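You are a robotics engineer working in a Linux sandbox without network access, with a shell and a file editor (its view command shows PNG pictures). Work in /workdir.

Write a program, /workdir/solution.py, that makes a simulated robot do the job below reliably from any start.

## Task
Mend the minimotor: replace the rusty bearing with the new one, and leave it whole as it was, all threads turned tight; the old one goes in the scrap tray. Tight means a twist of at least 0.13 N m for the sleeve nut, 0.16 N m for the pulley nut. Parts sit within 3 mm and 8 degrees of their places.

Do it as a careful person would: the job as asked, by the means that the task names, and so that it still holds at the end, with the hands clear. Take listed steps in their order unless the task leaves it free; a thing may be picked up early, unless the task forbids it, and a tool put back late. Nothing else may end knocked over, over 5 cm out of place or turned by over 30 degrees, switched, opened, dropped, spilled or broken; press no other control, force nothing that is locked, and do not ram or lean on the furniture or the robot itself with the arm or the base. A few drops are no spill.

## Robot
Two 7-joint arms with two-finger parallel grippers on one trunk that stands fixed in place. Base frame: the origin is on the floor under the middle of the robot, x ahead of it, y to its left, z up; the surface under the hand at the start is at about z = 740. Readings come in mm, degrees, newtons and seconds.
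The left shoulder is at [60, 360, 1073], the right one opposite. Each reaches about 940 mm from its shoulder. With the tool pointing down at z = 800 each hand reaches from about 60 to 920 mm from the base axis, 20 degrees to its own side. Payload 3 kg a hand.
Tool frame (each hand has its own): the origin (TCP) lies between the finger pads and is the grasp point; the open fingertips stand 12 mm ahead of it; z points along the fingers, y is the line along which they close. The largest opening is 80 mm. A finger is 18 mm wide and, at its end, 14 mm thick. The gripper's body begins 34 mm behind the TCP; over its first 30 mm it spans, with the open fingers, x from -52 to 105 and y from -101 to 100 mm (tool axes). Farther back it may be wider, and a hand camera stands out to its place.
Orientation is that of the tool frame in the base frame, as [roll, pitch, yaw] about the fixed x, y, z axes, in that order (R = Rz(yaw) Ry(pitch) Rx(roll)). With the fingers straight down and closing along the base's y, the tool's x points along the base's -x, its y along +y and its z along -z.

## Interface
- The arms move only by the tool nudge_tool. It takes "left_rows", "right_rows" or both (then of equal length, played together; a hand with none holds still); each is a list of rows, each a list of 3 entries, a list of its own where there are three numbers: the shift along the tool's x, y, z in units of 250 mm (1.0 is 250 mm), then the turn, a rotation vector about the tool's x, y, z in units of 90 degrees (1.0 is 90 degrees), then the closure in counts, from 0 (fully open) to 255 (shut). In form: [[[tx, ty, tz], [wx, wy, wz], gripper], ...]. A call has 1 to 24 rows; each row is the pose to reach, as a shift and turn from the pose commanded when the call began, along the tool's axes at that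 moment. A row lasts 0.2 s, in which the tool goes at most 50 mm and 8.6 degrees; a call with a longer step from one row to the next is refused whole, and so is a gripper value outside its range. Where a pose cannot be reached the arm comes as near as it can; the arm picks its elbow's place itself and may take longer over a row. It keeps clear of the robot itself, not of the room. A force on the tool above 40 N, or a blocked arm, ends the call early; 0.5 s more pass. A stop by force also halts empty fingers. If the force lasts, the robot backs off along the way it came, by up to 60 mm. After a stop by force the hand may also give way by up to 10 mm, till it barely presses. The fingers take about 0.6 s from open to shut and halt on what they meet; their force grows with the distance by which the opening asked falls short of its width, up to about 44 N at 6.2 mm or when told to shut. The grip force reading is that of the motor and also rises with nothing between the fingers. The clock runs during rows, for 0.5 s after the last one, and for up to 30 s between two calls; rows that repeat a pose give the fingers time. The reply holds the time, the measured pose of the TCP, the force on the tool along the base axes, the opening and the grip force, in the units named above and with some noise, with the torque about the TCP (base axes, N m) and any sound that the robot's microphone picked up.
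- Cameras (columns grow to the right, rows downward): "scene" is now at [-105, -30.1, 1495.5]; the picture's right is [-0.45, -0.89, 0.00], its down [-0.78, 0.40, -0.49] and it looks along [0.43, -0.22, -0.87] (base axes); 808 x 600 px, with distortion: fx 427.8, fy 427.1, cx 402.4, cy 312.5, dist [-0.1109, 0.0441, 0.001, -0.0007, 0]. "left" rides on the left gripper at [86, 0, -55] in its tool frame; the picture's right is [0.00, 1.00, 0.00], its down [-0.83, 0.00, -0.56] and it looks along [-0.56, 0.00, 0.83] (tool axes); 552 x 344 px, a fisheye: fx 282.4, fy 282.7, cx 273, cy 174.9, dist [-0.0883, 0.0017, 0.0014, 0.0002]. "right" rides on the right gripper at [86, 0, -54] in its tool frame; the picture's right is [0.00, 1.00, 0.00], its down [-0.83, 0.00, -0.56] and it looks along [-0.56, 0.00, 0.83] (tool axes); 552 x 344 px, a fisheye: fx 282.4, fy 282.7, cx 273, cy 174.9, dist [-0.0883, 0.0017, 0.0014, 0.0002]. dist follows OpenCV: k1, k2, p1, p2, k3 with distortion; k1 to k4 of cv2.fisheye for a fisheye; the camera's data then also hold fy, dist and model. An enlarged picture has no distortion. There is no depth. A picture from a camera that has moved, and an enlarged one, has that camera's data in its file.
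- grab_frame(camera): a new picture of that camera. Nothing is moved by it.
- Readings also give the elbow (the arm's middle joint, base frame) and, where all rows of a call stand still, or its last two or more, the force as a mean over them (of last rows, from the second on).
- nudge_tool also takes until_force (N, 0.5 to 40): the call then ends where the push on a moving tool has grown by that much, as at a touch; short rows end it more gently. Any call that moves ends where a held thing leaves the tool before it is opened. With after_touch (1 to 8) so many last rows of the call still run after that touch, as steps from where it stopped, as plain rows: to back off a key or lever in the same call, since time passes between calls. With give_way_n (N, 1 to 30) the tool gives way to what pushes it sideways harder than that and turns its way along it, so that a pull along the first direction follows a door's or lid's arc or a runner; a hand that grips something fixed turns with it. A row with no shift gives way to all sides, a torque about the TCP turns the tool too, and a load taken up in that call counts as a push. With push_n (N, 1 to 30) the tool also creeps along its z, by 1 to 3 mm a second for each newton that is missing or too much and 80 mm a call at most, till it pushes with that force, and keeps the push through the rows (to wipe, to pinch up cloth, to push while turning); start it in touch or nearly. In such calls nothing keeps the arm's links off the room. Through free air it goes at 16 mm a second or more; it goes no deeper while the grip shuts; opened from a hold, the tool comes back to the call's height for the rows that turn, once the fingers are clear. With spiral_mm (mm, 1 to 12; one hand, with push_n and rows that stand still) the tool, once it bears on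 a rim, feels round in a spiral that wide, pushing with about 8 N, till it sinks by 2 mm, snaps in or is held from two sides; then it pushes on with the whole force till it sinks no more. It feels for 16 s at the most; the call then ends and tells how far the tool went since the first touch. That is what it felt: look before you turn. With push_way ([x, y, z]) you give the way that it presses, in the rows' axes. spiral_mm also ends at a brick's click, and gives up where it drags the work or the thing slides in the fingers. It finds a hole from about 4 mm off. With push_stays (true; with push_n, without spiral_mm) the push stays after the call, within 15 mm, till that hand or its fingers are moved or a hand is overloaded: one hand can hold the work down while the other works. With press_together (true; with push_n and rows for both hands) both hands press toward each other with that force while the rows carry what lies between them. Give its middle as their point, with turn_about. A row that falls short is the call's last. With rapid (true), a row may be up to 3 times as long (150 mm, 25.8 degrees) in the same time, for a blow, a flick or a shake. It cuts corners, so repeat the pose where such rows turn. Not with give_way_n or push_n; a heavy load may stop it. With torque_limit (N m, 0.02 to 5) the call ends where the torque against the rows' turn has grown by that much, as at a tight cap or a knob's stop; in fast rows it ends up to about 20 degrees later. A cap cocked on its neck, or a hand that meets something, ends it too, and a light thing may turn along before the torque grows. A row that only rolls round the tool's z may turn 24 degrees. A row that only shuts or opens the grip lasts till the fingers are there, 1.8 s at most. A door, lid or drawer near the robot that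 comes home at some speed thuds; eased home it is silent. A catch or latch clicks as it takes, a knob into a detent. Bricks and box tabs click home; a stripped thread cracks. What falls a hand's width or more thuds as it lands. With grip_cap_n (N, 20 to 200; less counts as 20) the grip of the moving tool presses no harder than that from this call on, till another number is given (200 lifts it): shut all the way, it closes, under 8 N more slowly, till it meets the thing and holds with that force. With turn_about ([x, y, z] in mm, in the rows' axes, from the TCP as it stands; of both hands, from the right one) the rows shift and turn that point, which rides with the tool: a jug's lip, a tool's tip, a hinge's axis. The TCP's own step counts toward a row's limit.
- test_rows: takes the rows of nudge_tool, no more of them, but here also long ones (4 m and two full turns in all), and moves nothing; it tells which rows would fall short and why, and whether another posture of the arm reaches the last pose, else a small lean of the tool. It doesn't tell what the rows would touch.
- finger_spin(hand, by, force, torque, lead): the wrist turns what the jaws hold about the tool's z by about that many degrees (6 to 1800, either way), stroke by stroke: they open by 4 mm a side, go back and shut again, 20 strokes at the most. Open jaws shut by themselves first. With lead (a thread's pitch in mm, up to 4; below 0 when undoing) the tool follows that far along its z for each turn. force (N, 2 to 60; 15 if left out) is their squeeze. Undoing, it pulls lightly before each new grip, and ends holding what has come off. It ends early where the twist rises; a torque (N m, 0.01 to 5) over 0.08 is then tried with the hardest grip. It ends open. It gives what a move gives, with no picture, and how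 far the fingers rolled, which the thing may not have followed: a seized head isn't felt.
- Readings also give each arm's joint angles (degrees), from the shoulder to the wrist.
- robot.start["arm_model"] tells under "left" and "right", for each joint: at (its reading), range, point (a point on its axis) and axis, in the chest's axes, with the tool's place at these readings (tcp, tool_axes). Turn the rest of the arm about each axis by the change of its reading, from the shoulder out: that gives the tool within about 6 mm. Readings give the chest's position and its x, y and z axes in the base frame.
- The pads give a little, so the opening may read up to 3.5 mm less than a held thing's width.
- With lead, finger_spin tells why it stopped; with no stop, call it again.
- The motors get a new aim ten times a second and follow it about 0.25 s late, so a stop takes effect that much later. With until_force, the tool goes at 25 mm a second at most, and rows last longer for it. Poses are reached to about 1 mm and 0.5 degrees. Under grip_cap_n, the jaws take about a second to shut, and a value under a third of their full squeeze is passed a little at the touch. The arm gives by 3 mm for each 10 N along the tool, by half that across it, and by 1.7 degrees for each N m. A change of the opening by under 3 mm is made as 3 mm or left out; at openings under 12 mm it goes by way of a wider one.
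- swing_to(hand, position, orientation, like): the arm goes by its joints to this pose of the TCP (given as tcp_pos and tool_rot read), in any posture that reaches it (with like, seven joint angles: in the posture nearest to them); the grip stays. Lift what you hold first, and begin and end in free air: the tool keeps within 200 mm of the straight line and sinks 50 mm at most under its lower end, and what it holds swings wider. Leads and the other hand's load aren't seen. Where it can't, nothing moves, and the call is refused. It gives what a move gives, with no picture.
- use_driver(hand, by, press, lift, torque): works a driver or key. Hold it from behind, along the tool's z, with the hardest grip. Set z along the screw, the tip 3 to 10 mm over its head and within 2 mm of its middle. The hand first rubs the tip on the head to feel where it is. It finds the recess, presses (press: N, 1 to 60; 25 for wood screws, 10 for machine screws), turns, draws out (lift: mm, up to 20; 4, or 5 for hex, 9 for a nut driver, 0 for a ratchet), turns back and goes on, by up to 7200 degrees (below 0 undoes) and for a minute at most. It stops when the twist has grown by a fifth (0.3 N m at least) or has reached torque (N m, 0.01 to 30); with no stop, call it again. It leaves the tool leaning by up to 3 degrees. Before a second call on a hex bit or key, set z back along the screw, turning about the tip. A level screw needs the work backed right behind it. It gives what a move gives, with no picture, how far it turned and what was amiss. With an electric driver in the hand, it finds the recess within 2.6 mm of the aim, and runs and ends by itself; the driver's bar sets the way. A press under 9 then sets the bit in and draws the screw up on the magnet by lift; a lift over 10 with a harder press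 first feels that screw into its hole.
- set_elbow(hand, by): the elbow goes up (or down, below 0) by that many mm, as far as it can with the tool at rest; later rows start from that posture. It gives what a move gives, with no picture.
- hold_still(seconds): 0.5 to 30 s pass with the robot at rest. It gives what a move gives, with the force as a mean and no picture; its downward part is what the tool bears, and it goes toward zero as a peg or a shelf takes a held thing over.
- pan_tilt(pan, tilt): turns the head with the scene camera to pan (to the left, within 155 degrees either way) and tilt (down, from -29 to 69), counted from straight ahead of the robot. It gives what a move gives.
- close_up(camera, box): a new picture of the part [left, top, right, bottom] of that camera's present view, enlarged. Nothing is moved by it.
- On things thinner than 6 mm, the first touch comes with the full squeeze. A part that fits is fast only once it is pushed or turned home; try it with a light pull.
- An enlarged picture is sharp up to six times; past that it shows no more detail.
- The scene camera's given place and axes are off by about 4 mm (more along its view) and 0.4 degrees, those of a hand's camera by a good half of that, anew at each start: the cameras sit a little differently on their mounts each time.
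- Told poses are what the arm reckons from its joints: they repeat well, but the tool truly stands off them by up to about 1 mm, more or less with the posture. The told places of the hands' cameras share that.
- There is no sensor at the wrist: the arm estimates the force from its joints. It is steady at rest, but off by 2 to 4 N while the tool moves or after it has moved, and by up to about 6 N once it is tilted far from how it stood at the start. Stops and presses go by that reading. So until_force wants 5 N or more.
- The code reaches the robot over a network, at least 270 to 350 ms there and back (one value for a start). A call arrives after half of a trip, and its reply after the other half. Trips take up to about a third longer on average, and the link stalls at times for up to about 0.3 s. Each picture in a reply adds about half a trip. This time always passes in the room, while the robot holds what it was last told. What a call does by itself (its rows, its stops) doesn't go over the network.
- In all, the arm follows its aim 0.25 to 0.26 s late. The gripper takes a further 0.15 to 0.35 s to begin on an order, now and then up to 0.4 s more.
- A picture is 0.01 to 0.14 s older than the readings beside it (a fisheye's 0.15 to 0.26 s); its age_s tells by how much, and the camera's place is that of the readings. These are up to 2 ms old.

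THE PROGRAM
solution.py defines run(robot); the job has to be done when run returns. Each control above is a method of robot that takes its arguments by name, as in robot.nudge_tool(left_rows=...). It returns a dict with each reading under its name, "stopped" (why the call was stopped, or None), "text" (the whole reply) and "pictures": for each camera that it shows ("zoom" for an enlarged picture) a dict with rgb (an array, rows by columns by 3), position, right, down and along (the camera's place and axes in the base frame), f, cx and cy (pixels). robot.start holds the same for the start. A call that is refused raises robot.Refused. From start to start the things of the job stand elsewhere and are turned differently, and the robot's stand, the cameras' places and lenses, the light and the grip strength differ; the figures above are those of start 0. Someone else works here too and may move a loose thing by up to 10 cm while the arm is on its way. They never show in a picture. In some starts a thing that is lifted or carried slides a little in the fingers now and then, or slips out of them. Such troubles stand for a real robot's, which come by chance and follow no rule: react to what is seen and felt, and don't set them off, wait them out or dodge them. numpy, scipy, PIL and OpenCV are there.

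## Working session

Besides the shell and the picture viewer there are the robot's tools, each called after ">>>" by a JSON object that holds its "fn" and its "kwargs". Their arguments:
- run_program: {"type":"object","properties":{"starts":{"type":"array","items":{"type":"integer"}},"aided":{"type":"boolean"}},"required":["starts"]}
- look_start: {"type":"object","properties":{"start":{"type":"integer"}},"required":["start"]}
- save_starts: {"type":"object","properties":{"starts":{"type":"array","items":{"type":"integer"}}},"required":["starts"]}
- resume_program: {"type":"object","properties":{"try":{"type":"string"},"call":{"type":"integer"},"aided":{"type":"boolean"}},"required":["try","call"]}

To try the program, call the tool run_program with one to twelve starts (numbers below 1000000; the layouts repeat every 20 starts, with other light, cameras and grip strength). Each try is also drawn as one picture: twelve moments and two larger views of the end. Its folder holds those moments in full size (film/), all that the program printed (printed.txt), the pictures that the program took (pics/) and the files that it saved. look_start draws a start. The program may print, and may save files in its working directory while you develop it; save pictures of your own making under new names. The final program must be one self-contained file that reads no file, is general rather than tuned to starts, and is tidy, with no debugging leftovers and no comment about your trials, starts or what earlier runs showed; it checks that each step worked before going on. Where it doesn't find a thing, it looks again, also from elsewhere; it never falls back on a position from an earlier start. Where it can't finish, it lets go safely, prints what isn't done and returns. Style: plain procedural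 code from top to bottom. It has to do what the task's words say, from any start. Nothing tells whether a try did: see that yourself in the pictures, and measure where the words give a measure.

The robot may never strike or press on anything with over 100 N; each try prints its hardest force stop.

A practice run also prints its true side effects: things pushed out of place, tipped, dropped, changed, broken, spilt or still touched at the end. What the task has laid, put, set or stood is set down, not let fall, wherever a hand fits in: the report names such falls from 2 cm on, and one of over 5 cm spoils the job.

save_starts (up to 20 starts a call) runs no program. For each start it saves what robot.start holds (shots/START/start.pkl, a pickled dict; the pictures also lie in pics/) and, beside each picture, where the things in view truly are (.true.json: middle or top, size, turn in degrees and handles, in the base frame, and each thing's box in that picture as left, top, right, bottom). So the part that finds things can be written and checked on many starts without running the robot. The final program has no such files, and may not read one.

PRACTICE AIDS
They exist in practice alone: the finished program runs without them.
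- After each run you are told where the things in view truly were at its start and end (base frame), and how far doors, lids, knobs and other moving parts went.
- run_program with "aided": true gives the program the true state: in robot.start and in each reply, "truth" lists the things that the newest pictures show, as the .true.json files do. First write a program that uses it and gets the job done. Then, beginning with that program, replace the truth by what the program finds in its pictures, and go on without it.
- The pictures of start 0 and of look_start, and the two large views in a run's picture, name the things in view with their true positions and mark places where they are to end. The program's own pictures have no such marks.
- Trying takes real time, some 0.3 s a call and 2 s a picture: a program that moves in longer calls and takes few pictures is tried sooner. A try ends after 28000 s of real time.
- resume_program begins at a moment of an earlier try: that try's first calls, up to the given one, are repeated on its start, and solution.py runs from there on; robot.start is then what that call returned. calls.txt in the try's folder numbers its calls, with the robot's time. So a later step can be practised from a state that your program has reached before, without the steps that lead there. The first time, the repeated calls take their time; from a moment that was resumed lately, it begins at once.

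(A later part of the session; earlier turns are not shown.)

View /workdir/runs/024_start0/film.png

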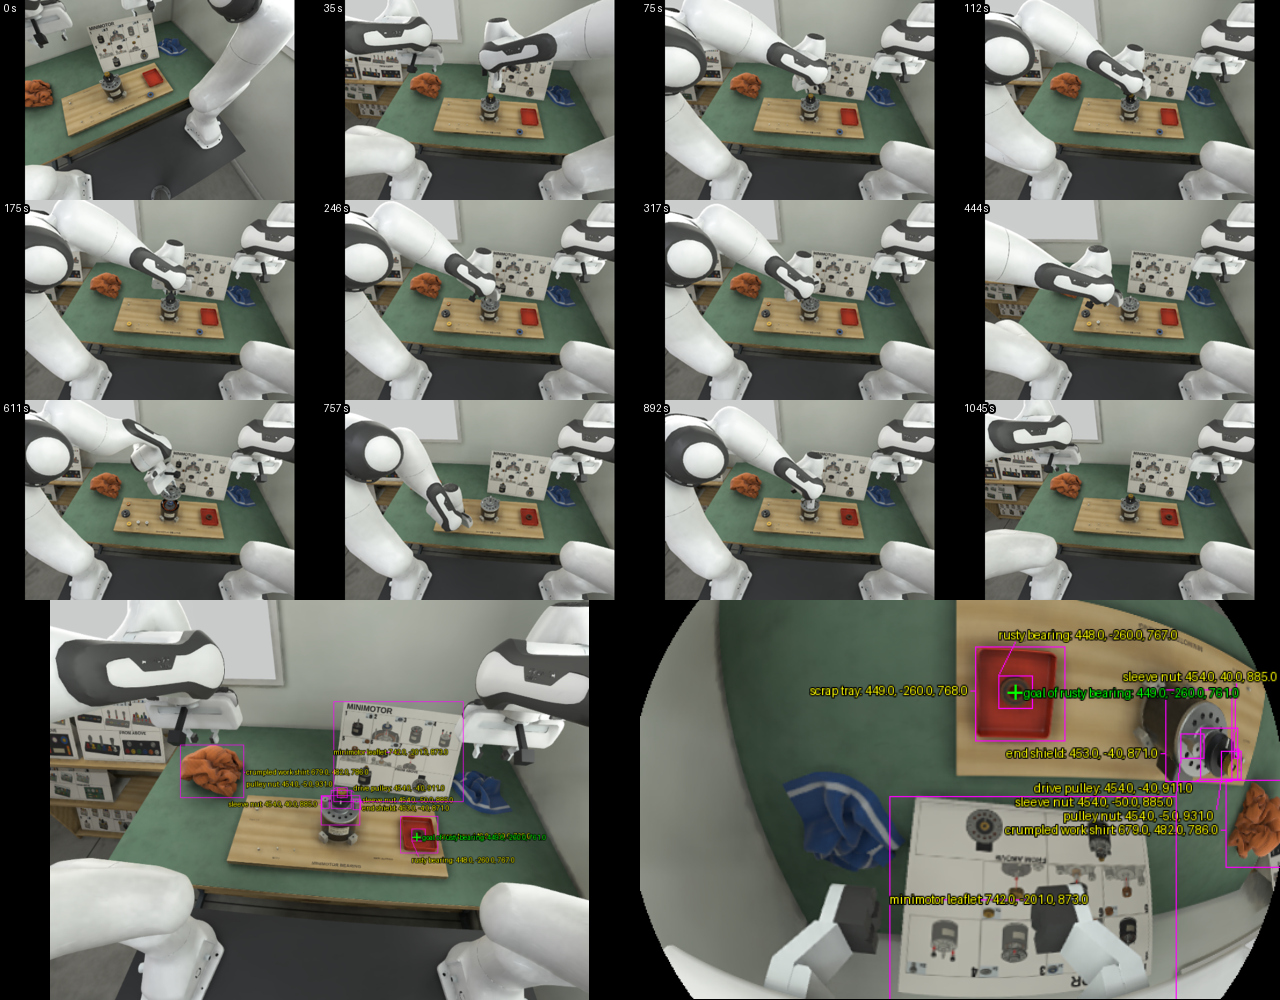

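```bash
cd /workdir; python3 dev/lg.py 024_start4 255 300 1
```

```text
255 572.9 > find_tray [447.75 -58.25 757. -90. 0. 0.] 220
255 572.9 oblong ([448.25 -59.25 772.4 -90. 0. 0.],)
256 572.9 m059 measure_grip met 0.68 pose [447.15 -58.32 810.65 0.18 -12.84 -7.44] off [-0.17 -0.59 0.03 -0. -0.52 -0.38]
257 575.9 . r 5r [446.3 -54.2 791.5] [179.6 -28.9 120.2] F [-1.0 0.9 2.0] M [-0.01] w 38.8 g 41.2
258 578.5 . r 9r {uf: 6} [446.9 -54.9 779.4] [-179.7 -28.8 119.9] F [0.5 0.2 6.2] M [0.13] w 38.9 g 40.1
259 580.6 . r 1r [446.8 -55.0 779.4] [-179.6 -28.7 119.8] F [1.2 2.1 1.6] M [0.11] w 51.9 g 0.0
260 582.3 . r 4r [446.1 -54.6 812.4] [179.8 -28.5 120.1] F [-0.3 1.0 -0.4] M [-0.03] w 51.9 g 0.1
261 582.3 m060 sight met 0.69 pose [447.57 -56.84 760.82 -90. 0. -0.] off [-0.18 1.41 -0.18 0. 0. -0.]
261 582.3 ===== 9 press on the new bearing
261 582.3 > take new bearing
261 582.3 > search new bearing
262 584.9 . r 6r [445.5 -54.7 986.9] [179.9 -28.4 120.0] F [0.9 2.0 1.9] M [0.08] w 51.9 g 0.1
263 587.5 . r 9r [474.4 24.3 986.9] [179.6 -33.9 -179.7] F [2.1 -1.9 2.3] M [-0.02] w 51.9 g 0.0
265 587.5 m061 sight met 0.78 pose [496.66 69.13 756.87 -0.02 0. 0.] off [1. -0.05 -0.13 0. 0. 0.]
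267 592.0 . r 7r [496.5 68.7 987.1] [-179.8 -42.2 134.4] F [0.0 1.2 2.2] M [0.11] w 51.9 g 0.0
268 594.3 . r 7r [496.1 69.4 808.4] [-179.8 -42.2 134.5] F [0.4 0.1 1.7] M [0.06] w 51.9 g 0.0
269 594.3 m062 sight met 0.65 pose [496.24 69.74 756.76 -0.02 0. -0.] off [-0.42 0.62 -0.11 -0. 0. -0.]
270 596.3 . r 3r [495.7 70.6 794.1] [179.8 -41.9 134.8] F [1.8 0.1 2.2] M [0.11] w 51.9 g 0.0
271 598.5 . r 7r {uf: 8} [496.6 69.7 773.6] [179.8 -41.9 134.8] F [1.3 -0.5 3.0] M [0.08] w 51.9 g 0.1
272 600.4 . r 1r [496.6 69.7 773.6] [179.8 -41.8 134.8] F [1.5 -0.4 3.4] M [0.09] w 39.0 g 41.0
273 602.2 . r 5r {uf: 30} [496.2 69.6 779.7] [-179.7 -42.2 134.5] F [-0.3 0.6 2.4] M [0.02] w 39.0 g 41.1
274 603.7 . r 3r {uf: 15} [496.5 70.2 788.1] [-179.8 -42.1 134.5] F [0.5 1.9 1.6] M [0.1] w 39.0 g 41.2
274 603.7 > fit new bearing
275 606.5 . r 10r [496.0 69.0 960.4] [179.8 -41.9 134.7] F [0.8 0.2 -0.1] M [0.05] w 39.0 g 41.3
276 608.9 . r 8r [452.9 197.0 968.7] [-180.0 -41.9 119.5] F [-0.2 0.8 -0.1] M [0.09] w 39.0 g 40.5
277 608.9 m063 measure_grip met 0.64 pose [452.95 196.29 951.52 -15.18 -0.43 0.05] off [0.11 -0.71 -0.45 -0. -0.44 -0.13]
277 608.9 > put new bearing [452.99 196.41 865.02 -0.46 0. -0.] 887.02 -60.46
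278 611.0 . r 4r [453.0 196.7 920.0] [-180.0 -41.9 119.5] F [-1.1 0.6 0.5] M [0.06] w 39.0 g 40.9
279 611.0 m064 measure_grip met 0.57 pose [453.09 196.38 903.16 -15.18 -0.62 -0.27] off [0.03 0.39 0.34 0. -0.19 -0.32]
280 613.0 . r 3r [453.5 197.4 908.3] [-179.7 -42.6 119.3] F [-0.5 0.1 -0.8] M [0.05] w 39.0 g 40.7
281 617.0 . r 17r {uf: 6} [453.7 196.3 883.1] [-179.7 -42.6 119.3] F [-1.0 0.1 2.2] M [0.0] w 39.0 g 41.0 STOP r16 touch
281 617.0 > press_home right
282 621.4 . r 18r [453.6 196.4 882.9] [179.6 -42.7 119.8] F [0.4 -0.6 2.6] M [0.1] w 39.0 g 41.5
283 625.8 . r 18r [453.6 196.4 882.8] [179.6 -42.7 119.8] F [0.3 -0.7 2.8] M [0.1] w 39.0 g 41.0
284 630.2 . r 18r [453.7 196.5 882.5] [-179.6 -42.6 119.3] F [-0.8 -1.7 3.9] M [-0.01] w 39.0 g 41.2
284 630.2 ! press_home Trouble the new bearing doesn't snap home
284 630.2 ! fit Trouble the new bearing doesn't snap home
284 630.2 ! handle Trouble the new bearing doesn't snap home
284 630.2 PRINT Stopped: the new bearing doesn't snap home. Not done: press on the new bearing look at the new bearing put back the end shield put back the right sleeve nut put back the left sleeve nut put back the collar put back the pulley put back the pulley nut.
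284 630.2 > withdraw
285 631.5 . l 2r [429.9 524.4 1117.1] [-179.9 -0.1 179.9] F [-2.3 -1.3 0.3] M [-0.1] w 62.1 g 0.0
286 632.8 . r 20r {uf: 6} [453.7 196.5 882.5] [-179.9 -42.6 119.5] F [0.3 -1.5 2.8] M [-0.04] w 39.0 g 40.5 STOP r2 touch
287 634.2 . r 1r [453.1 196.4 882.3] [-179.9 -42.6 119.5] F [0.2 -1.3 2.4] M [-0.02] w 52.0 g 0.1
288 635.8 . r 4r [452.7 196.6 986.7] [-179.9 -42.6 119.4] F [-0.7 1.4 1.1] M [-0.04] w 52.0 g 0.0
289 639.2 . r 12r [429.0 -135.5 1116.6] [179.8 0.0 179.9] F [1.5 1.4 -0.2] M [0.15] w 52.0 g 0.0
289 639.2 END
```

```bash
cd /workdir; for s in 0 1 4 11 13 14; do echo "== $s"; grep -n -B9 -A4 "> press_home" runs/024_start$s/log.txt | grep -E "\. r|measure_grip met" | sed -E 's/ j7.*E \[[^]]*\]//; s/stopped in row.*//' | cut -c1-200; done
```

```text
== 0
458- 246  562.0         match m050 measure_grip met 0.58 pose [454.2   -2.38 903.71 -74.8   -0.47  -0.  ] off [ 0.23  0.24  0.15 -0.   -0.27 -0.18] cpu 0.1
461- 247  564.0         . r 3r  [454.5, -3.8, 908.1] [-179.7, -42.6, 120.3] F [3.2, 1.5, 0.9] M [-0.05, 0.3, 0.44] w 39.0 g 43.3  
462- 248  565.9         . r 17r {'until_force': 6} [454.4, -3.6, 902.5] [-179.6, -42.6, 120.2] F [3.1, 0.9, 0.7] M [0.06, 0.14, 0.42] w 39.0 g 44.2 STOP 
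463- 249  572.4         . r 3r {'push_n': 8, 'spiral_mm': 3, 'push_way': [-0.68, 0.01, 0.74]} [454.0, -3.7, 883.3] [179.6, -42.2, 119.4] F [3.5, 2.2, 1.1] M [0.02, 0.18, 0.37] w 39.0 g 44.0 STOP 
467- 250  576.8       . r 18r  [454.0, -3.5, 881.9] [179.6, -42.3, 119.5] F [2.5, 3.8, -2.5] M [-0.19, 0.15, 0.48] w 39.0 g 44.3  ['heard: snap']
468- 251  578.2     . r 1r  [454.0, -3.4, 882.8] [179.6, -42.3, 119.5] F [1.0, 2.9, 1.5] M [-0.14, 0.08, 0.44] w 52.0 g 0.0  
469- 252  579.9     . r 4r  [454.0, -3.9, 917.5] [-179.7, -42.5, 119.1] F [1.9, 0.6, 0.7] M [0.14, 0.1, 0.12] w 52.0 g 0.0  
== 1
450- 243  543.1       . r 4r  [503.8, 45.5, 923.8] [179.9, -40.7, 120.5] F [-1.3, 0.7, 1.6] M [-0.3, -0.27, 0.09] w 38.5 g 45.8  
452- 244  543.1         match m050 measure_grip met 0.61 pose [503.91  44.7  903.14 165.41  -0.37   0.4 ] off [-0.32  0.35  0.07 -0.    0.13 -0.27] cpu 0.1
455- 245  544.9         . r 3r  [503.9, 45.4, 911.7] [179.9, -40.7, 120.0] F [-3.0, -0.3, 0.3] M [0.01, -0.14, -0.16] w 38.5 g 45.7  
456- 246  548.8         . r 17r {'until_force': 6} [504.0, 45.4, 887.3] [179.9, -40.7, 120.0] F [-2.1, 1.0, 3.2] M [-0.24, -0.31, 0.11] w 38.5 g 45.8 STOP 
459- 247  553.2       . r 18r  [504.1, 45.3, 886.8] [179.9, -41.0, 120.3] F [-1.8, 2.8, 3.4] M [-0.07, -0.15, -0.11] w 38.5 g 45.5  
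460- 248  557.6       . r 18r  [504.4, 45.1, 886.5] [180.0, -40.9, 120.2] F [-2.3, 1.4, 1.4] M [-0.19, -0.17, -0.05] w 38.5 g 45.8  
461- 249  561.9       . r 18r  [504.0, 45.6, 884.4] [179.8, -41.0, 120.5] F [-0.1, 4.3, -3.0] M [-0.19, -0.37, 0.05] w 38.5 g 45.6  ['heard: snap']
462- 250  563.7     . r 1r  [504.1, 45.6, 884.4] [179.7, -40.9, 120.5] F [-1.9, 1.2, 2.4] M [-0.29, -0.27, 0.01] w 52.5 g 0.0  
== 4
536- 278  611.0       . r 4r  [453.0, 196.7, 920.0] [-180.0, -41.9, 119.5] F [-1.1, 0.6, 0.5] M [-0.17, -0.11, 0.06] w 39.0 g 40.9  
538- 279  611.0         match m064 measure_grip met 0.57 pose [453.09 196.38 903.16 -15.18  -0.62  -0.27] off [ 0.03  0.39  0.34  0.   -0.19 -0.32] cpu 0.1
541- 280  613.0         . r 3r  [453.5, 197.4, 908.3] [-179.7, -42.6, 119.3] F [-0.5, 0.1, -0.8] M [-0.07, -0.08, 0.05] w 39.0 g 40.7  
542- 281  617.0         . r 17r {'until_force': 6} [453.7, 196.3, 883.1] [-179.7, -42.6, 119.3] F [-1.0, 0.1, 2.2] M [-0.21, -0.1, 0.0] w 39.0 g 41.0 STOP 
545- 282  621.4       . r 18r  [453.6, 196.4, 882.9] [179.6, -42.7, 119.8] F [0.4, -0.6, 2.6] M [-0.2, -0.02, 0.1] w 39.0 g 41.5  
546- 283  625.8       . r 18r  [453.6, 196.4, 882.8] [179.6, -42.7, 119.8] F [0.3, -0.7, 2.8] M [-0.2, 0.0, 0.1] w 39.0 g 41.0  
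547- 284  630.2       . r 18r  [453.7, 196.5, 882.5] [-179.6, -42.6, 119.3] F [-0.8, -1.7, 3.9] M [-0.11, -0.12, -0.01] w 39.0 g 41.2  
== 11
489- 259  579.6       . r 4r  [455.7, 96.2, 920.9] [179.9, -42.4, 119.7] F [-1.0, -0.1, 1.4] M [-0.11, -0.32, 0.11] w 39.0 g 35.1  
491- 260  579.6         match m053 measure_grip met 0.58 pose [455.79  96.95 903.39   0.09  -0.22   0.11] off [-0.16  0.35  0.5  -0.   -0.24 -0.23] cpu 0.1
494- 261  581.6         . r 3r  [455.8, 96.6, 908.9] [179.9, -42.4, 119.7] F [-2.1, -0.8, 1.7] M [0.01, -0.27, -0.24] w 39.0 g 34.8  
495- 262  585.6         . r 17r {'until_force': 6} [455.5, 96.5, 883.7] [179.9, -42.4, 119.7] F [-2.7, 0.0, 1.8] M [-0.11, -0.2, -0.08] w 39.0 g 34.8 STOP 
498- 263  590.0       . r 18r  [455.7, 96.3, 883.1] [179.9, -42.4, 119.7] F [-2.0, 0.4, 1.8] M [-0.17, -0.25, -0.03] w 39.0 g 34.5  
499- 264  594.4       . r 18r  [455.6, 96.3, 883.2] [179.9, -42.4, 119.7] F [-1.7, 1.0, 0.9] M [0.01, -0.16, -0.16] w 39.0 g 35.3  
500- 265  598.9       . r 18r  [455.5, 96.3, 881.0] [180.0, -42.6, 119.8] F [0.2, -0.1, -3.9] M [-0.02, -0.01, 0.01] w 39.0 g 35.2  ['heard: snap']
501- 266  601.1     . r 1r  [455.5, 96.4, 881.1] [180.0, -42.6, 119.8] F [-0.7, 0.2, 2.8] M [-0.12, 0.12, -0.02] w 52.1 g 0.0  
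== 13
519- 275  624.2       . r 4r  [454.9, 196.9, 920.8] [179.9, -42.6, 119.9] F [1.0, 0.9, 0.4] M [-0.57, -0.11, 0.13] w 38.8 g 41.9  
521- 276  624.2         match m056 measure_grip met 0.55 pose [455.26 195.47 904.02  89.93  -0.42   0.72] off [-0.21 -0.73  0.45 -0.   -0.28  0.31] cpu 0.1
524- 277  626.2         . r 3r  [454.8, 196.7, 908.1] [179.9, -42.6, 119.9] F [1.3, 3.6, 0.4] M [-0.78, -0.16, 0.17] w 38.8 g 42.4  
525- 278  630.4         . r 17r {'until_force': 6} [455.5, 196.5, 883.0] [179.9, -42.6, 119.9] F [2.6, 2.0, -0.1] M [-0.4, -0.1, 0.28] w 38.8 g 42.2 STOP 
528- 279  634.8       . r 18r  [455.7, 196.4, 882.6] [179.9, -42.6, 119.9] F [2.6, 2.2, 0.7] M [-0.41, -0.09, 0.3] w 38.8 g 41.8  
529- 280  639.2       . r 18r  [455.4, 196.6, 882.4] [179.9, -42.7, 120.0] F [2.6, 2.1, 0.6] M [-0.38, -0.09, 0.29] w 38.8 g 41.9  
530- 281  643.7       . r 18r  [455.3, 196.2, 880.7] [-179.9, -42.7, 119.6] F [3.1, 2.6, -5.1] M [-0.5, -0.2, 0.22] w 38.8 g 41.9  ['heard: snap']
531- 282  645.8     . r 1r  [455.3, 196.3, 880.8] [-179.9, -42.7, 119.6] F [1.5, 2.8, -0.2] M [-0.52, -0.24, 0.18] w 52.0 g 0.0  
== 14
509- 270  613.1       . r 4r  [454.3, 95.8, 919.9] [-179.7, -42.5, 120.1] F [2.6, 0.4, -1.0] M [0.01, 0.19, 0.27] w 38.9 g 46.6  
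511- 271  613.1         match m059 measure_grip met 0.53 pose [453.24  96.32 903.64 149.96  -0.61   0.3 ] off [-0.33  0.21  0.75 -0.   -0.3  -0.05] cpu 0.1
514- 272  615.3         . r 3r  [454.2, 95.5, 906.9] [-180.0, -42.9, 120.3] F [1.9, 0.7, -0.8] M [-0.13, 0.18, 0.26] w 38.9 g 47.1  
515- 273  619.0         . r 16r {'until_force': 6} [454.1, 96.1, 883.4] [-180.0, -42.9, 120.3] F [1.7, 1.0, -0.1] M [-0.11, 0.28, 0.31] w 38.9 g 46.7 STOP 
518- 274  623.6       . r 18r  [454.4, 96.0, 882.9] [-180.0, -42.9, 120.3] F [1.8, 1.0, 0.4] M [-0.13, 0.3, 0.32] w 38.6 g 46.7  
519- 275  628.0       . r 18r  [454.1, 96.0, 881.3] [179.8, -43.0, 120.4] F [2.8, 4.5, -2.4] M [-0.08, 0.22, 0.32] w 38.6 g 45.8  ['heard: snap']
520- 276  629.5     . r 1r  [454.3, 95.8, 882.3] [179.8, -43.0, 120.5] F [1.7, 1.8, -1.3] M [-0.09, 0.29, 0.32] w 51.8 g 0.1  
521- 277  631.3     . r 4r  [453.9, 96.0, 917.5] [179.8, -43.0, 120.5] F [1.6, 1.2, -2.0] M [0.04, 0.29, 0.1] w 51.8 g 0.1  
```

```bash
cd /workdir; python3 dev/lg.py 024_start14 330 400 1 | cut -c1-200
```

```text
330 743.0 . l 24r [452.9 50.1 907.6] [-179.8 0.0 150.9] F [-1.3 -1.4 -0.2] M [-0.06] w 28.8 g 0.0
331 750.2 . l 24r [453.8 49.8 907.0] [-179.9 0.0 150.6] F [-2.4 0.2 -2.4] M [0.02] w 28.8 g 0.0
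332 757.7 . l 24r [453.4 49.9 906.9] [-179.9 -0.1 150.6] F [-1.3 0.7 -1.1] M [-0.12] w 28.8 g 0.1
333 765.6 . l 24r [452.8 49.7 906.6] [-179.9 -0.1 150.7] F [-2.8 -3.0 -2.9] M [-0.17] w 28.8 g 0.0
334 773.1 . l 24r [453.5 49.9 906.1] [179.8 -0.2 150.8] F [-0.7 0.8 -3.0] M [0.07] w 28.8 g 0.1
335 780.7 . l 24r [453.2 49.6 905.4] [179.9 -0.2 150.8] F [-1.2 0.9 -0.7] M [-0.04] w 28.8 g 0.1
336 782.0 . l 2r [453.3 49.6 904.0] [-179.9 0.0 149.8] F [-3.0 -2.5 -0.9] M [-0.16] w 28.8 g 0.0
337 783.5 . l 1r [453.4 49.8 903.9] [-179.9 0.0 149.8] F [-2.8 -1.4 -1.8] M [-0.18] w 18.8 g 47.3
338 785.0 . l 10r {'torque_limit': 0.2} [453.5 49.9 903.8] [-179.9 -0.1 133.6] F [-1.1 -0.9 -2.3] M [0.0] w 18.8 g 46.7 STOP r3 the torque grew by the amount asked
339 786.9 . l 5r [453.6 50.0 903.8] [-179.9 -0.1 108.7] F [-1.8 -1.8 -2.1] M [-0.12] w 18.8 g 47.7
340 788.7 . l 3r [453.6 50.0 903.9] [-179.9 0.0 150.6] F [-2.1 -1.6 0.0] M [-0.04] w 28.8 g 0.1
341 790.4 . l 4r [453.3 50.2 938.9] [-179.9 0.0 150.4] F [-2.5 -0.8 -2.1] M [-0.05] w 28.8 g 0.0
342 790.4 m074 sight met 0.70 pose [453.18 49.36 869.03 0.06 0. 0.] off [-0.18 -0.33 0.07 -0. 0. 0.]
342 790.4 ===== 13 put back the left sleeve nut
342 790.4 > take left sleeve nut
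344 793.1 . l 3r [452.9 50.1 987.2] [-179.8 0.0 150.5] F [-0.8 -1.0 -1.7] M [-0.07] w 28.8 g 0.0
345 795.6 . l 8r [362.3 276.4 987.4] [179.9 0.0 150.3] F [-0.3 -2.2 -4.2] M [-0.32] w 28.8 g 0.1
346 797.7 . l 6r [362.6 276.9 827.8] [179.9 -0.1 150.3] F [-1.3 -2.9 -1.1] M [-0.08] w 28.8 g 0.1
347 797.7 m075 sight met 0.08 pose [365.32 278.35 756.96 -0.03 -0. -0.] off [3.44 1.75 0. 0. 0. 0.]
347 797.7 > search left sleeve nut
348 797.7 m076 sight met 0.08 pose [364.24 279.13 757.96 -0.03 -0. -0.] off [2.36 2.53 1. -0. 0. -0.]
349 801.3 . l 6r [362.1 276.8 986.8] [179.9 0.0 150.3] F [-1.2 -1.2 -1.5] M [0.01] w 28.8 g 0.1
350 803.5 . l 7r [381.9 277.1 987.5] [179.9 -34.0 -180.0] F [-1.1 0.3 -1.8] M [0.05] w 28.8 g 0.1
352 803.5 m077 sight met 0.22 pose [354.58 325.87 757. -0.03 -0. 0.] off [0.7 -5.72 -0. -0. -0. 0.]
353 803.5 m078 sight met 0.12 pose [426.9 357.61 757. -0.03 -0. 0.] off [1.01 0.51 0. -0. -0. 0.]
354 803.5 m079 sight met 0.24 pose [226.83 225.28 740. -0.03 -0. -0.] off [-2.55 -1.31 -0. -0. -0. -0.]
355 803.5 m080 sight met 0.22 pose [231.09 128.72 739.99 -0.03 -0. -0.] off [1.71 -0.38 -0.01 -0. -0. -0.]
356 809.4 . l 4r [473.9 264.0 986.7] [179.9 -34.0 179.9] F [-1.1 2.0 -1.7] M [0.01] w 28.8 g 0.1
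358 809.4 m081 sight met 0.21 pose [511.6 369.37 757. -0.05 -0. 0.] off [4.53 3.43 0. -0. -0. 0.]
359 809.4 m082 sight met 0.25 pose [429.65 372.82 757.01 -0.05 0. -0.] off [-2.42 3.88 0.01 0. 0. -0.]
360 809.4 m083 sight met 0.19 pose [362.25 325.67 757. -0.05 0. 0.] off [3.68 -5.77 -0. -0. 0. 0.]
361 809.4 m084 sight met 0.12 pose [489.42 76.56 757. -0.05 0. 0.] off [-1.15 3.12 -0. 0. 0. 0.]
362 815.4 . l 4r [472.9 354.6 986.9] [-179.9 -34.0 -179.7] F [-0.5 -0.4 -2.3] M [0.04] w 28.8 g 0.1
364 815.4 m085 sight met 0.29 pose [508.06 372.49 757. -0.05 0. -0.] off [0.91 0.55 0. 0. 0. -0.]
366 820.4 . l 7r [508.3 372.6 986.9] [180.0 0.1 150.6] F [-2.0 -2.4 -1.8] M [-0.18] w 28.8 g 0.0
367 822.5 . l 6r [507.4 372.6 827.3] [-179.8 -0.2 150.0] F [-1.7 -0.3 -0.6] M [-0.05] w 28.8 g 0.1
368 822.5 m086 sight met 0.12 pose [512.61 378.33 757. -0.05 0. -0.] off [4.55 5.84 -0. -0. 0. 0.]
368 822.5 > search left sleeve nut
369 822.5 m087 sight met 0.19 pose [510.22 374.95 752. -0.05 0. -0.] off [2.17 2.46 -5.01 -0. -0. -0.]
370 826.0 . l 6r [507.6 372.2 987.1] [-179.8 -0.1 150.1] F [-0.3 -1.6 -1.9] M [-0.16] w 28.8 g 0.1
371 828.2 . l 7r [527.9 371.9 986.8] [179.6 -34.2 -179.9] F [-2.3 -0.8 -0.5] M [0.09] w 28.8 g 0.0
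373 828.2 m088 sight met 0.31 pose [515.65 372.39 756.99 -0.05 0. 0.] off [5.09 -1.1 -0.01 0. 0. 0.]
375 833.6 . l 7r [516.1 372.8 987.3] [179.6 0.1 150.5] F [-0.1 -0.9 -1.6] M [0.03] w 28.8 g 0.0
376 835.7 . l 6r [515.6 372.0 827.1] [-179.9 0.2 150.6] F [-2.6 -2.4 -0.6] M [-0.1] w 28.8 g 0.1
377 835.7 m089 sight met 0.09 pose [519.9 372.21 756.98 -0.05 0. -0.] off [4.25 -0.18 -0.01 -0. -0. -0.]
377 835.7 > search left sleeve nut
378 835.7 m090 sight met 0.15 pose [513.11 372.72 746.99 -0.05 0. 0.] off [-2.54 0.33 -10.01 0. 0. 0.]
379 839.3 . l 6r [516.0 371.6 987.4] [-179.8 0.2 150.6] F [-1.4 -0.7 -1.6] M [-0.16] w 28.8 g 0.0
380 841.5 . l 7r [535.0 372.1 987.2] [179.9 -33.8 180.0] F [-0.9 0.4 -2.0] M [0.05] w 28.8 g 0.1
382 841.5 m091 sight met 0.36 pose [511.61 375.12 757. -0.05 -0. -0.] off [-0.54 1.73 0. 0. -0. -0.]
384 846.4 . l 7r [511.6 375.8 987.1] [179.9 -0.3 150.2] F [-0.4 0.0 -3.1] M [-0.1] w 28.8 g 0.1
385 848.4 . l 6r [511.6 374.3 827.0] [-179.7 -0.1 150.2] F [-1.6 0.6 -1.1] M [0.05] w 28.8 g 0.1
386 848.4 m092 sight met 0.12 pose [507.23 377.57 756.99 -0.05 -0. -0.] off [-4.38 2.45 -0.01 -0. 0. -0.]
386 848.4 > search left sleeve nut
387 848.4 m093 sight met 0.25 pose [509.72 375.51 747. -0.05 -0. -0.] off [-1.89 0.39 -10. -0. 0. -0.]
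388 852.0 . l 6r [511.4 375.0 987.3] [-179.7 0.0 150.3] F [-0.9 -3.0 0.1] M [0.08] w 28.8 g 0.0
389 854.3 . l 7r [531.7 375.3 987.3] [180.0 -33.6 180.0] F [-3.2 0.3 -2.3] M [0.04] w 28.8 g 0.1
391 854.3 m094 sight met 0.34 pose [514.89 371.75 757.01 -0.05 -0. -0.] off [3.78 -1.38 0.01 -0. -0. -0.]
391 854.3 ! go_over Trouble the left sleeve nut isn't where it is seen from afar
391 854.3 ! take Trouble the left sleeve nut isn't where it is seen from afar
391 854.3 ! handle Trouble the left sleeve nut isn't where it is seen from afar
391 854.3 PRINT Stopped: the left sleeve nut isn't where it is seen from afar. Not done: put back the left sleeve nut put back the collar put back the pulley put back the pulley nut.
391 854.3 > withdraw
392 858.6 . l 6r [429.8 424.0 1116.8] [-179.9 -0.1 179.9] F [-0.8 -0.8 -2.0] M [-0.17] w 28.8 g 0.1
393 859.9 . r 2r [429.9 -235.4 1116.8] [-179.6 0.0 179.9] F [1.7 0.1 2.3] M [0.05] w 51.8 g 0.1
393 859.9 END
```

```bash
cd /workdir; python3 dev/lg.py 024_start14 0 330 0 | grep -vE "touch|sight met 0.[5-9]|measure_grip met 0.[5-9]|sight_pin met 0.[4-9]" | cut -c1-220; grep -n -B12 -A22 "PRINT the right sleeve" runs/024_start14/log.txt | sed -E 's/ j7.*E \[[^]]*\]//' | cut -c1-250
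```

```text
0 0.0 ===== 0 find the motor
2 1.2 oblong ([442.5 99.25 757. 0. 0. 0.],)
2 1.2 oblong ([368.5 -123.25 772.4 25. 0. 0.],)
40 70.5 lens [-0.98 4.17 -1.9 0.17 0.15 0.09] [-0.29 1.67 5.26 -0. 0.06 -0.01] motor [453.44 94.44 756.96 -0.05 -0. 0.] [454.12 95.44 757.04 -0.04 -0. 0.]
40 70.5 ===== 1 take off the pulley nut
73 172.9 ===== 2 take off the pulley
93 207.3 ===== 3 take off the collar
114 244.5 ===== 4 take off the left sleeve nut
148 354.9 ===== 5 take off the right sleeve nut
172 450.5 . l 4r [452.7 49.9 979.9] [179.9 0.0 149.6] F [-2.2 -0.6 -0.4] M [0.0] w 0.0 g 36.0 STOP r4 the held thing left the tool
172 450.5 ! put Dropped the right sleeve nut slipped out
172 450.5 ! park Dropped the right sleeve nut slipped out
172 450.5 PRINT the right sleeve nut slipped out; trying again
176 454.8 m035 sight met 0.09 pose [447.72 46.98 873.96 -0.05 -0. 0.] off [-5.9 -2.89 0. -0. 0. -0.]
177 454.8 m036 sight met 0.13 pose [455.36 52.6 872.46 -0.05 -0. 0.] off [1.73 2.73 -1.5 -0. 0. 0.]
181 460.1 m037 sight met 0.25 pose [335.69 27.89 757. -0.05 -0. -0.] off [1.07 -0.48 -0. -0. -0. -0.]
182 460.1 m038 sight met 0.17 pose [429.99 71.79 757. -0.05 0. -0.] off [0.87 4.43 -0. 0. 0. -0.]
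183 460.1 m039 sight met 0.17 pose [414.18 90.07 757. -0.05 0. -0.] off [1.55 3.2 -0. -0. 0. -0.]
184 460.1 m040 sight met 0.13 pose [401.88 111.28 757. -0.05 -0. 0.] off [-4.75 0.41 -0. 0. -0. 0.]
187 466.9 m041 sight met 0.21 pose [509.41 366.22 757. -0.05 0. -0.] off [2.33 0.28 0. -0. 0. -0.]
208 500.2 ===== 6 take off the end shield
213 509.3 m047 sight met 0.41 pose [452.91 94.81 854.83 -0.05 -0. 0.] off [-0.53 0.37 -0.13 0. 0. -0.]
228 535.2 ===== 7 look at the rusty bearing
233 545.7 m052 sight_motor met 0.55 pose [452.94 96.33 757.05 0.34 -0. 0.] off [-1.18 0.9 0. 0.38 -0. -0.]
233 545.7 ===== 8 scrap the rusty bearing
236 549.6 m053 sight met 0.48 pose [453.11 96.53 865.24 -0.04 -0. 0.] off [-1.01 1.09 0.19 -0. -0. -0.]
240 557.1 . r 5r {uf: 30} [453.5 96.9 887.5] [180.0 -42.0 120.2] F [2.3 2.1 -1.6] M [0.18] w 38.9 g 46.9 ['heard: pop']
246 567.1 oblong ([369. -130.25 772.4 25. 0. 0.],)
252 576.3 ===== 9 press on the new bearing
275 628.0 . r 18r [454.1 96.0 881.3] [179.8 -43.0 120.4] F [2.8 4.5 -2.4] M [0.32] w 38.6 g 45.8 ['heard: snap']
278 631.3 m060 sight met 0.43 pose [453.2 96.73 865.1 149.96 -0. -0.] off [0.17 -0.03 0.05 -0. -0. -0.]
278 631.3 ===== 10 look at the new bearing
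283 641.3 m061 sight_motor met 0.65 pose [452.85 94.91 756.96 0.41 -0. 0.] off [-0.59 0.47 -0. 0.45 0. 0.]
283 641.3 ===== 11 put back the end shield
298 665.8 m065 measure_grip met 0.46 pose [452.47 94.81 925.08 0.27 -0.03 -0.42] off [-0.27 -0.14 0.1 -0.03 -0.06 -0.]
298 665.8 m066 measure_grip met 0.46 pose [452.47 94.81 925.08 0.27 -0.03 -0.42] off [-0.27 -0.14 0.1 -0.03 -0.06 -0.]
304 679.9 m067 sight met 0.37 pose [452.9 94.77 854.97 0.27 0. -0.] off [0.13 0.26 0.01 -0. 0. -0.]
304 679.9 ===== 12 put back the right sleeve nut
320 706.9 m071 sight_motor met 0.80 pose [452.28 94.78 756.96 0.38 -0. 0.] off [-0.57 -0.13 -0. -0.02 -0. 0.]
293- 167  443.5       . l 2r  [454.0, 49.9, 909.5] [-179.9, 0.1, 149.5] F [-1.6, 0.0, -2.3] M [0.02, -0.06, -0.01] w 28.6 g 0.1  
294- 168  444.9       . l 1r  [454.0, 50.0, 909.4] [-179.9, 0.1, 150.0] F [-1.6, 0.9, -3.0] M [-0.11, -0.11, 0.07] w 18.5 g 46.9  
295- 169  447.1       . l 6r {'until_force': 6} [453.8, 49.9, 915.9] [179.9, -0.1, 149.6] F [-0.9, -1.4, -2.4] M [0.27, -0.01, 0.05] w 18.5 g 46.8  
296- 170  448.6     . l 3r {'until_force': 15} [453.0, 49.9, 923.0] [179.9, -0.1, 149.6] F [-1.3, 0.2, -2.5] M [-0.03, -0.17, -0.09] w 18.5 g 47.1  
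297- 170  448.6   > park right sleeve nut
298- 170  448.6     > clear_pose right sleeve nut
299- 171  448.6       . test every row is in reach
300- 171  448.6     < clear_pose [361.51 224.46 792.4  -30.37  -0.1 ]
301- 171  448.6     > put right sleeve nut [361.54 224.51 756.96  -0.05  -0.     0.  ] 768.96 -30.37
302- 172  450.5       . l 4r  [452.7, 49.9, 979.9] [179.9, 0.0, 149.6] F [-2.2, -0.6, -0.4] M [0.2, -0.06, 0.0] w 0.0 g 36.0 STOP stopped in row 4 (left hand): the held thing left the tool; the commanded pose is now the measured one ['heard: thud']
303- 172  450.5     ! put Dropped the right sleeve nut slipped out
304- 172  450.5   ! park Dropped the right sleeve nut slipped out
305: 172  450.5   PRINT the right sleeve nut slipped out; trying again
306- 173  452.0   . l 1r  [452.7, 49.8, 979.8] [179.9, 0.0, 149.6] F [-2.0, 0.0, 0.1] M [0.11, -0.03, -0.07] w 29.1 g 0.1  
307- 174  453.3   . l 2r  [452.6, 49.8, 987.5] [179.9, 0.0, 149.6] F [-1.5, -1.4, -1.8] M [0.29, -0.07, -0.07] w 29.1 g 0.0  
308- 174  453.3   > take right sleeve nut
309- 174  453.3     > go_over right sleeve nut
310- 175  454.8       . l 3r  [453.5, 49.3, 944.5] [179.9, -0.1, 150.1] F [-1.3, -0.7, -0.9] M [0.1, -0.02, -0.05] w 29.1 g 0.1  
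311- 175  454.8       > sight left right sleeve nut [453.62  49.87 873.96  -0.05  -0.     0.  ]
312- 176  454.8         match m035 sight met 0.09 pose [447.72  46.98 873.96  -0.05  -0.     0.  ] off [-5.9  -2.89  0.   -0.    0.   -0.  ] cpu 0.1
313- 176  454.8            truth []
314- 176  454.8       > search right sleeve nut
315- 176  454.8         > sight left right sleeve nut [453.62  49.87 873.96  -0.05  -0.     0.  ]
316- 177  454.8           match m036 sight met 0.13 pose [455.36  52.6  872.46  -0.05  -0.     0.  ] off [ 1.73  2.73 -1.5  -0.    0.    0.  ] cpu 0.1
317- 177  454.8              truth []
318- 178  457.8         . l 3r  [453.4, 49.5, 986.9] [179.9, -0.1, 150.2] F [-1.7, -0.9, -2.0] M [0.44, 0.01, -0.04] w 29.1 g 0.1  
319- 179  460.1         . l 7r  [473.9, 50.3, 987.2] [-179.7, -34.0, 179.6] F [-1.3, -0.6, -1.3] M [0.31, 0.11, 0.1] w 29.1 g 0.1  
320- 180  460.1         > sight left right sleeve nut [334.62  28.37 757.    -0.05   0.     0.  ]
321- 181  460.1           match m037 sight met 0.25 pose [335.69  27.89 757.    -0.05  -0.    -0.  ] off [ 1.07 -0.48 -0.   -0.   -0.   -0.  ] cpu 0.1
322- 181  460.1              truth [('new bearing', [332.0, 28.0, 763.0], -90.0)]
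323- 181  460.1         > sight left right sleeve nut [429.12  67.37 757.    -0.05   0.     0.  ]
324- 182  460.1           match m038 sight met 0.17 pose [429.99  71.79 757.    -0.05   0.    -0.  ] off [ 0.87  4.43 -0.    0.    0.   -0.  ] cpu 0.1
325- 182  460.1              truth []
326- 182  460.1         > sight left right sleeve nut [412.62  86.87 757.    -0.05   0.     0.  ]
327- 183  460.1           match m039 sight met 0.17 pose [414.18  90.07 757.    -0.05   0.    -0.  ] off [ 1.55  3.2  -0.   -0.    0.   -0.  ] cpu 0.1
```

View /workdir/runs/024_start14/film.png

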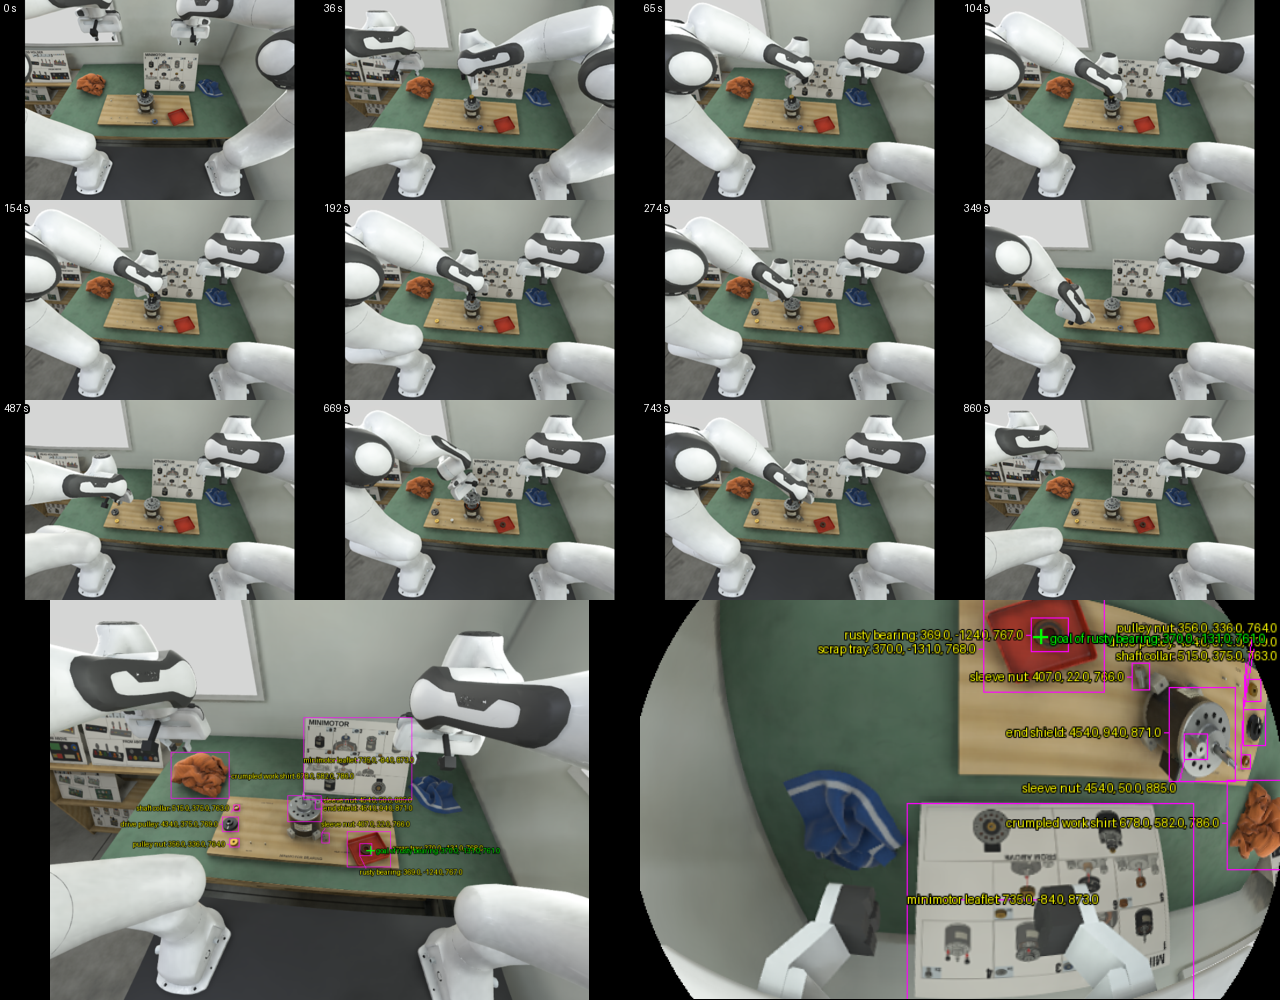

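```bash
cd /workdir; for s in 4 11 13; do echo "== $s"; grep -n -B9 -A12 "PRINT.*slipped" runs/024_start$s/log.txt | grep -E "\. [lr] |match|PRINT|--" | sed -E 's/ j7.*E \[[^]]*\]//; s/M \[[^]]*\]//; s/; the commanded pose is now the measured one//; s/cpu.*//' | cut -c1-210; done
```

```text
== 4
348- 193  475.1       . l 3r  [453.5, 195.1, 975.4] [-180.0, -41.9, -120.4] F [-0.5, -1.2, -1.1]  w 49.8 g 40.7  
349- 194  477.8       . l 10r  [484.4, 360.0, 975.3] [-179.9, -42.0, -120.1] F [0.7, -2.8, 2.9]  w 18.6 g 0.0 STOP stopped in row 10 (left hand): the held thing left the tool ['heard: thud']
352: 194  477.8   PRINT the end shield slipped out; trying again
353- 195  479.4   . l 1r  [484.4, 359.9, 975.3] [-179.9, -42.0, -120.0] F [0.5, -2.3, 3.1]  w 62.3 g 0.0  
354- 196  480.6   . l 2r  [484.1, 360.0, 986.9] [-180.0, -42.0, -120.0] F [1.0, -1.0, 0.3]  w 62.3 g 0.1  
357- 197  482.6       . l 6r  [454.5, 194.9, 987.1] [180.0, -41.9, -120.0] F [0.8, -0.6, 2.2]  w 62.3 g 0.1  
358- 198  484.1       . l 3r  [453.6, 195.2, 921.9] [179.9, -42.2, -120.2] F [-1.4, -1.2, 2.9]  w 62.3 g 0.0  
360- 199  484.1         match m040 sight met 0.26 pose [451.56 190.85 855.04  -0.21   0.    -0.  ] off [-2.41 -4.04  0.02  0.   -0.    0.  ] 
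362- 199  484.1         match m041 sight met 0.18 pose [451.71 189.54 854.98 -49.81   0.    -0.  ] off [  0.15  -1.32  -0.05 -49.6   -0.     0.  ] 
== 11
252- 143  334.3         match m032 sight_pin met 0.56 pose [363.02 277.54 756.99   0.06   0.    -0.  ] off [ 0.54  0.02 -0.   -0.    0.   -0.  ] 
256- 144  336.8         . l 3r  [362.0, 277.2, 809.1] [-179.8, 0.0, 150.6] F [-0.1, 0.9, 0.3]  w 19.0 g 35.3  
257- 145  338.2         . l 12r {'until_force': 6} [362.9, 277.1, 802.5] [-179.8, -0.1, 150.6] F [0.4, 0.6, 0.8]  w 0.0 g 27.2 STOP stopped in row 4 (left hand): the held thing left the tool 
261: 145  338.2   PRINT the left sleeve nut slipped out; trying again
262- 146  339.6   . l 1r  [363.1, 277.1, 802.2] [-179.8, -0.1, 150.6] F [0.4, 0.9, 0.8]  w 29.0 g 0.1  
263- 147  343.3   . l 14r  [362.8, 276.8, 986.8] [-179.8, 0.0, 150.6] F [-0.4, 0.3, 0.1]  w 29.0 g 0.0  
269- 149  345.6       . l 6r  [362.9, 278.0, 827.3] [180.0, -0.1, 150.1] F [-0.7, 0.6, 1.0]  w 29.0 g 0.0  
271- 150  345.6         match m033 sight met 0.68 pose [363.35 277.6  756.92   0.06   0.    -0.  ] off [ 0.87  0.08 -0.07  0.    0.   -0.  ] 
--
726- 384  889.5     . l 3r  [515.5, 376.7, 795.2] [179.9, -0.2, 90.6] F [0.8, 0.0, 0.6]  w 33.7 g 0.0  
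727- 385  891.7     . l 7r {'until_force': 8} [515.7, 376.2, 774.4] [179.9, 0.3, 90.6] F [0.6, 0.3, 0.7]  w 33.7 g 0.1  
728- 386  893.1     . l 1r  [515.7, 376.1, 774.3] [179.9, 0.3, 90.6] F [0.6, 0.1, 0.5]  w 23.0 g 34.9  
729- 387  895.0     . l 5r {'until_force': 30} [515.7, 376.2, 780.3] [179.9, 0.3, 90.6] F [0.5, -0.4, -0.2]  w 23.0 g 34.8  
730- 388  896.4     . l 3r {'until_force': 15} [515.3, 376.2, 787.6] [-179.6, 0.3, 90.6] F [0.4, 0.1, -0.9]  w 23.0 g 35.4  
732- 389  899.0     . l 10r  [515.5, 375.8, 961.9] [180.0, 0.3, 90.6] F [1.3, 0.8, 0.6]  w 0.0 g 27.4 STOP stopped in row 10 (left hand): the held thing left the tool ['heard: thud']
734: 389  899.0   PRINT the collar slipped out; trying again
735- 390  900.4   . l 1r  [515.4, 375.8, 962.2] [179.9, 0.3, 90.6] F [1.2, 0.4, 1.0]  w 34.0 g 0.1  
736- 391  901.9   . l 3r  [515.7, 375.8, 986.7] [179.9, 0.3, 90.6] F [-0.3, -0.2, -0.5]  w 34.0 g 0.2  
742- 393  904.4       . l 7r  [515.1, 375.8, 809.8] [-179.9, -0.2, 90.7] F [0.7, -0.1, 0.8]  w 34.0 g 0.0  
744- 394  904.4         match m077 sight met 0.51 pose [513.03 375.21 756.58   0.06   0.    -0.  ] off [-2.52 -0.96 -0.41  0.    0.   -0.  ] 
== 13
338- 187  470.5     . l 3r  [456.1, 195.8, 906.4] [-179.7, -42.0, -120.3] F [-1.0, 1.5, 0.3]  w 61.5 g 0.1  
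339- 188  472.5     . l 6r {'until_force': 8} [456.1, 195.8, 887.0] [-179.7, -42.0, -120.3] F [-1.3, 1.7, -0.2]  w 61.5 g 0.1  
340- 189  474.4     . l 1r  [455.8, 196.2, 886.6] [-179.7, -42.0, -120.3] F [-1.9, 2.5, 0.1]  w 49.6 g 42.1  
341- 190  476.3     . l 5r {'until_force': 30} [456.8, 195.5, 892.5] [-179.9, -42.1, -120.1] F [-1.3, 2.8, -3.3]  w 49.6 g 41.6  
342- 191  478.8     . l 12r {'until_force': 15} [456.1, 195.8, 923.2] [179.7, -41.9, -119.6] F [-1.0, 1.6, -0.7]  w 11.9 g 41.9 STOP stopped in row 8 (left hand): the held thing left the tool 
344: 191  478.8   PRINT the end shield slipped out; trying again
345- 192  480.2   . l 1r  [456.1, 195.8, 923.2] [179.8, -41.9, -119.7] F [-0.8, 1.4, -0.8]  w 61.5 g 0.0  
346- 193  482.2   . l 6r  [456.3, 196.3, 987.1] [179.8, -41.9, -119.7] F [0.0, 1.8, -0.8]  w 61.5 g 0.1  
349- 194  483.6       . l 3r  [456.0, 195.4, 921.2] [179.6, -42.1, -119.8] F [-0.5, 2.1, -0.4]  w 61.5 g 0.0  
351- 195  483.6         match m040 sight met 0.30 pose [456.48 196.26 855.01  -0.06  -0.     0.  ] off [ 0.42  0.63  0.04  0.    0.   -0.  ] 
353- 195  483.6         match m041 sight met 0.45 pose [456.24 196.05 854.88   0.2   -0.     0.  ] off [-0.23 -0.2  -0.13  0.26 -0.   -0.  ] 
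--
565- 295  665.9     . l 3r  [486.0, 359.4, 809.1] [180.0, -42.1, -119.9] F [0.3, 3.1, 0.2]  w 61.5 g 0.1  
566- 296  668.1     . l 7r {'until_force': 8} [485.2, 360.1, 788.2] [180.0, -42.1, -119.9] F [-0.5, 1.5, -0.7]  w 61.5 g 0.0  
567- 297  670.1     . l 1r  [485.2, 360.1, 788.2] [180.0, -42.1, -119.9] F [-1.3, 1.7, 0.9]  w 49.6 g 42.1  
568- 298  672.0     . l 5r {'until_force': 30} [485.1, 359.5, 794.1] [180.0, -42.0, -119.9] F [-1.0, 1.6, -4.1]  w 49.6 g 42.1  
569- 299  673.4     . l 3r {'until_force': 15} [485.6, 360.0, 802.4] [-179.9, -42.0, -119.9] F [1.1, 1.3, -0.2]  w 49.3 g 40.4  
571- 300  674.5     . l 10r  [484.7, 359.7, 836.1] [179.9, -42.0, -120.2] F [-0.1, 2.6, -1.6]  w 31.3 g 0.1 STOP stopped in row 2 (left hand): the held thing left the tool 
573: 300  674.5   PRINT the end shield slipped out; trying again
574- 301  676.2   . l 1r  [484.9, 359.9, 835.6] [179.9, -42.1, -120.2] F [-0.2, 2.7, -1.4]  w 62.2 g 0.1  
575- 302  679.4   . l 12r  [484.2, 359.4, 987.5] [-180.0, -42.1, -120.2] F [0.8, 2.7, -0.2]  w 62.2 g 0.0  
581- 304  681.9       . l 6r  [485.3, 359.9, 823.5] [179.9, -42.1, -120.2] F [0.3, 2.1, -0.7]  w 62.2 g 0.2  
583- 305  681.9         match m061 sight met 0.15 pose [479.82 366.76 756.97  -0.05  -0.     0.  ] off [-5.82  6.99 -0.    0.    0.   -0.  ] 
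585- 305  681.9         match m062 sight met 0.50 pose [479.55 369.07 756.69 -14.98  -0.     0.  ] off [ -0.27   2.31  -0.29 -14.93  -0.     0.  ] 
```

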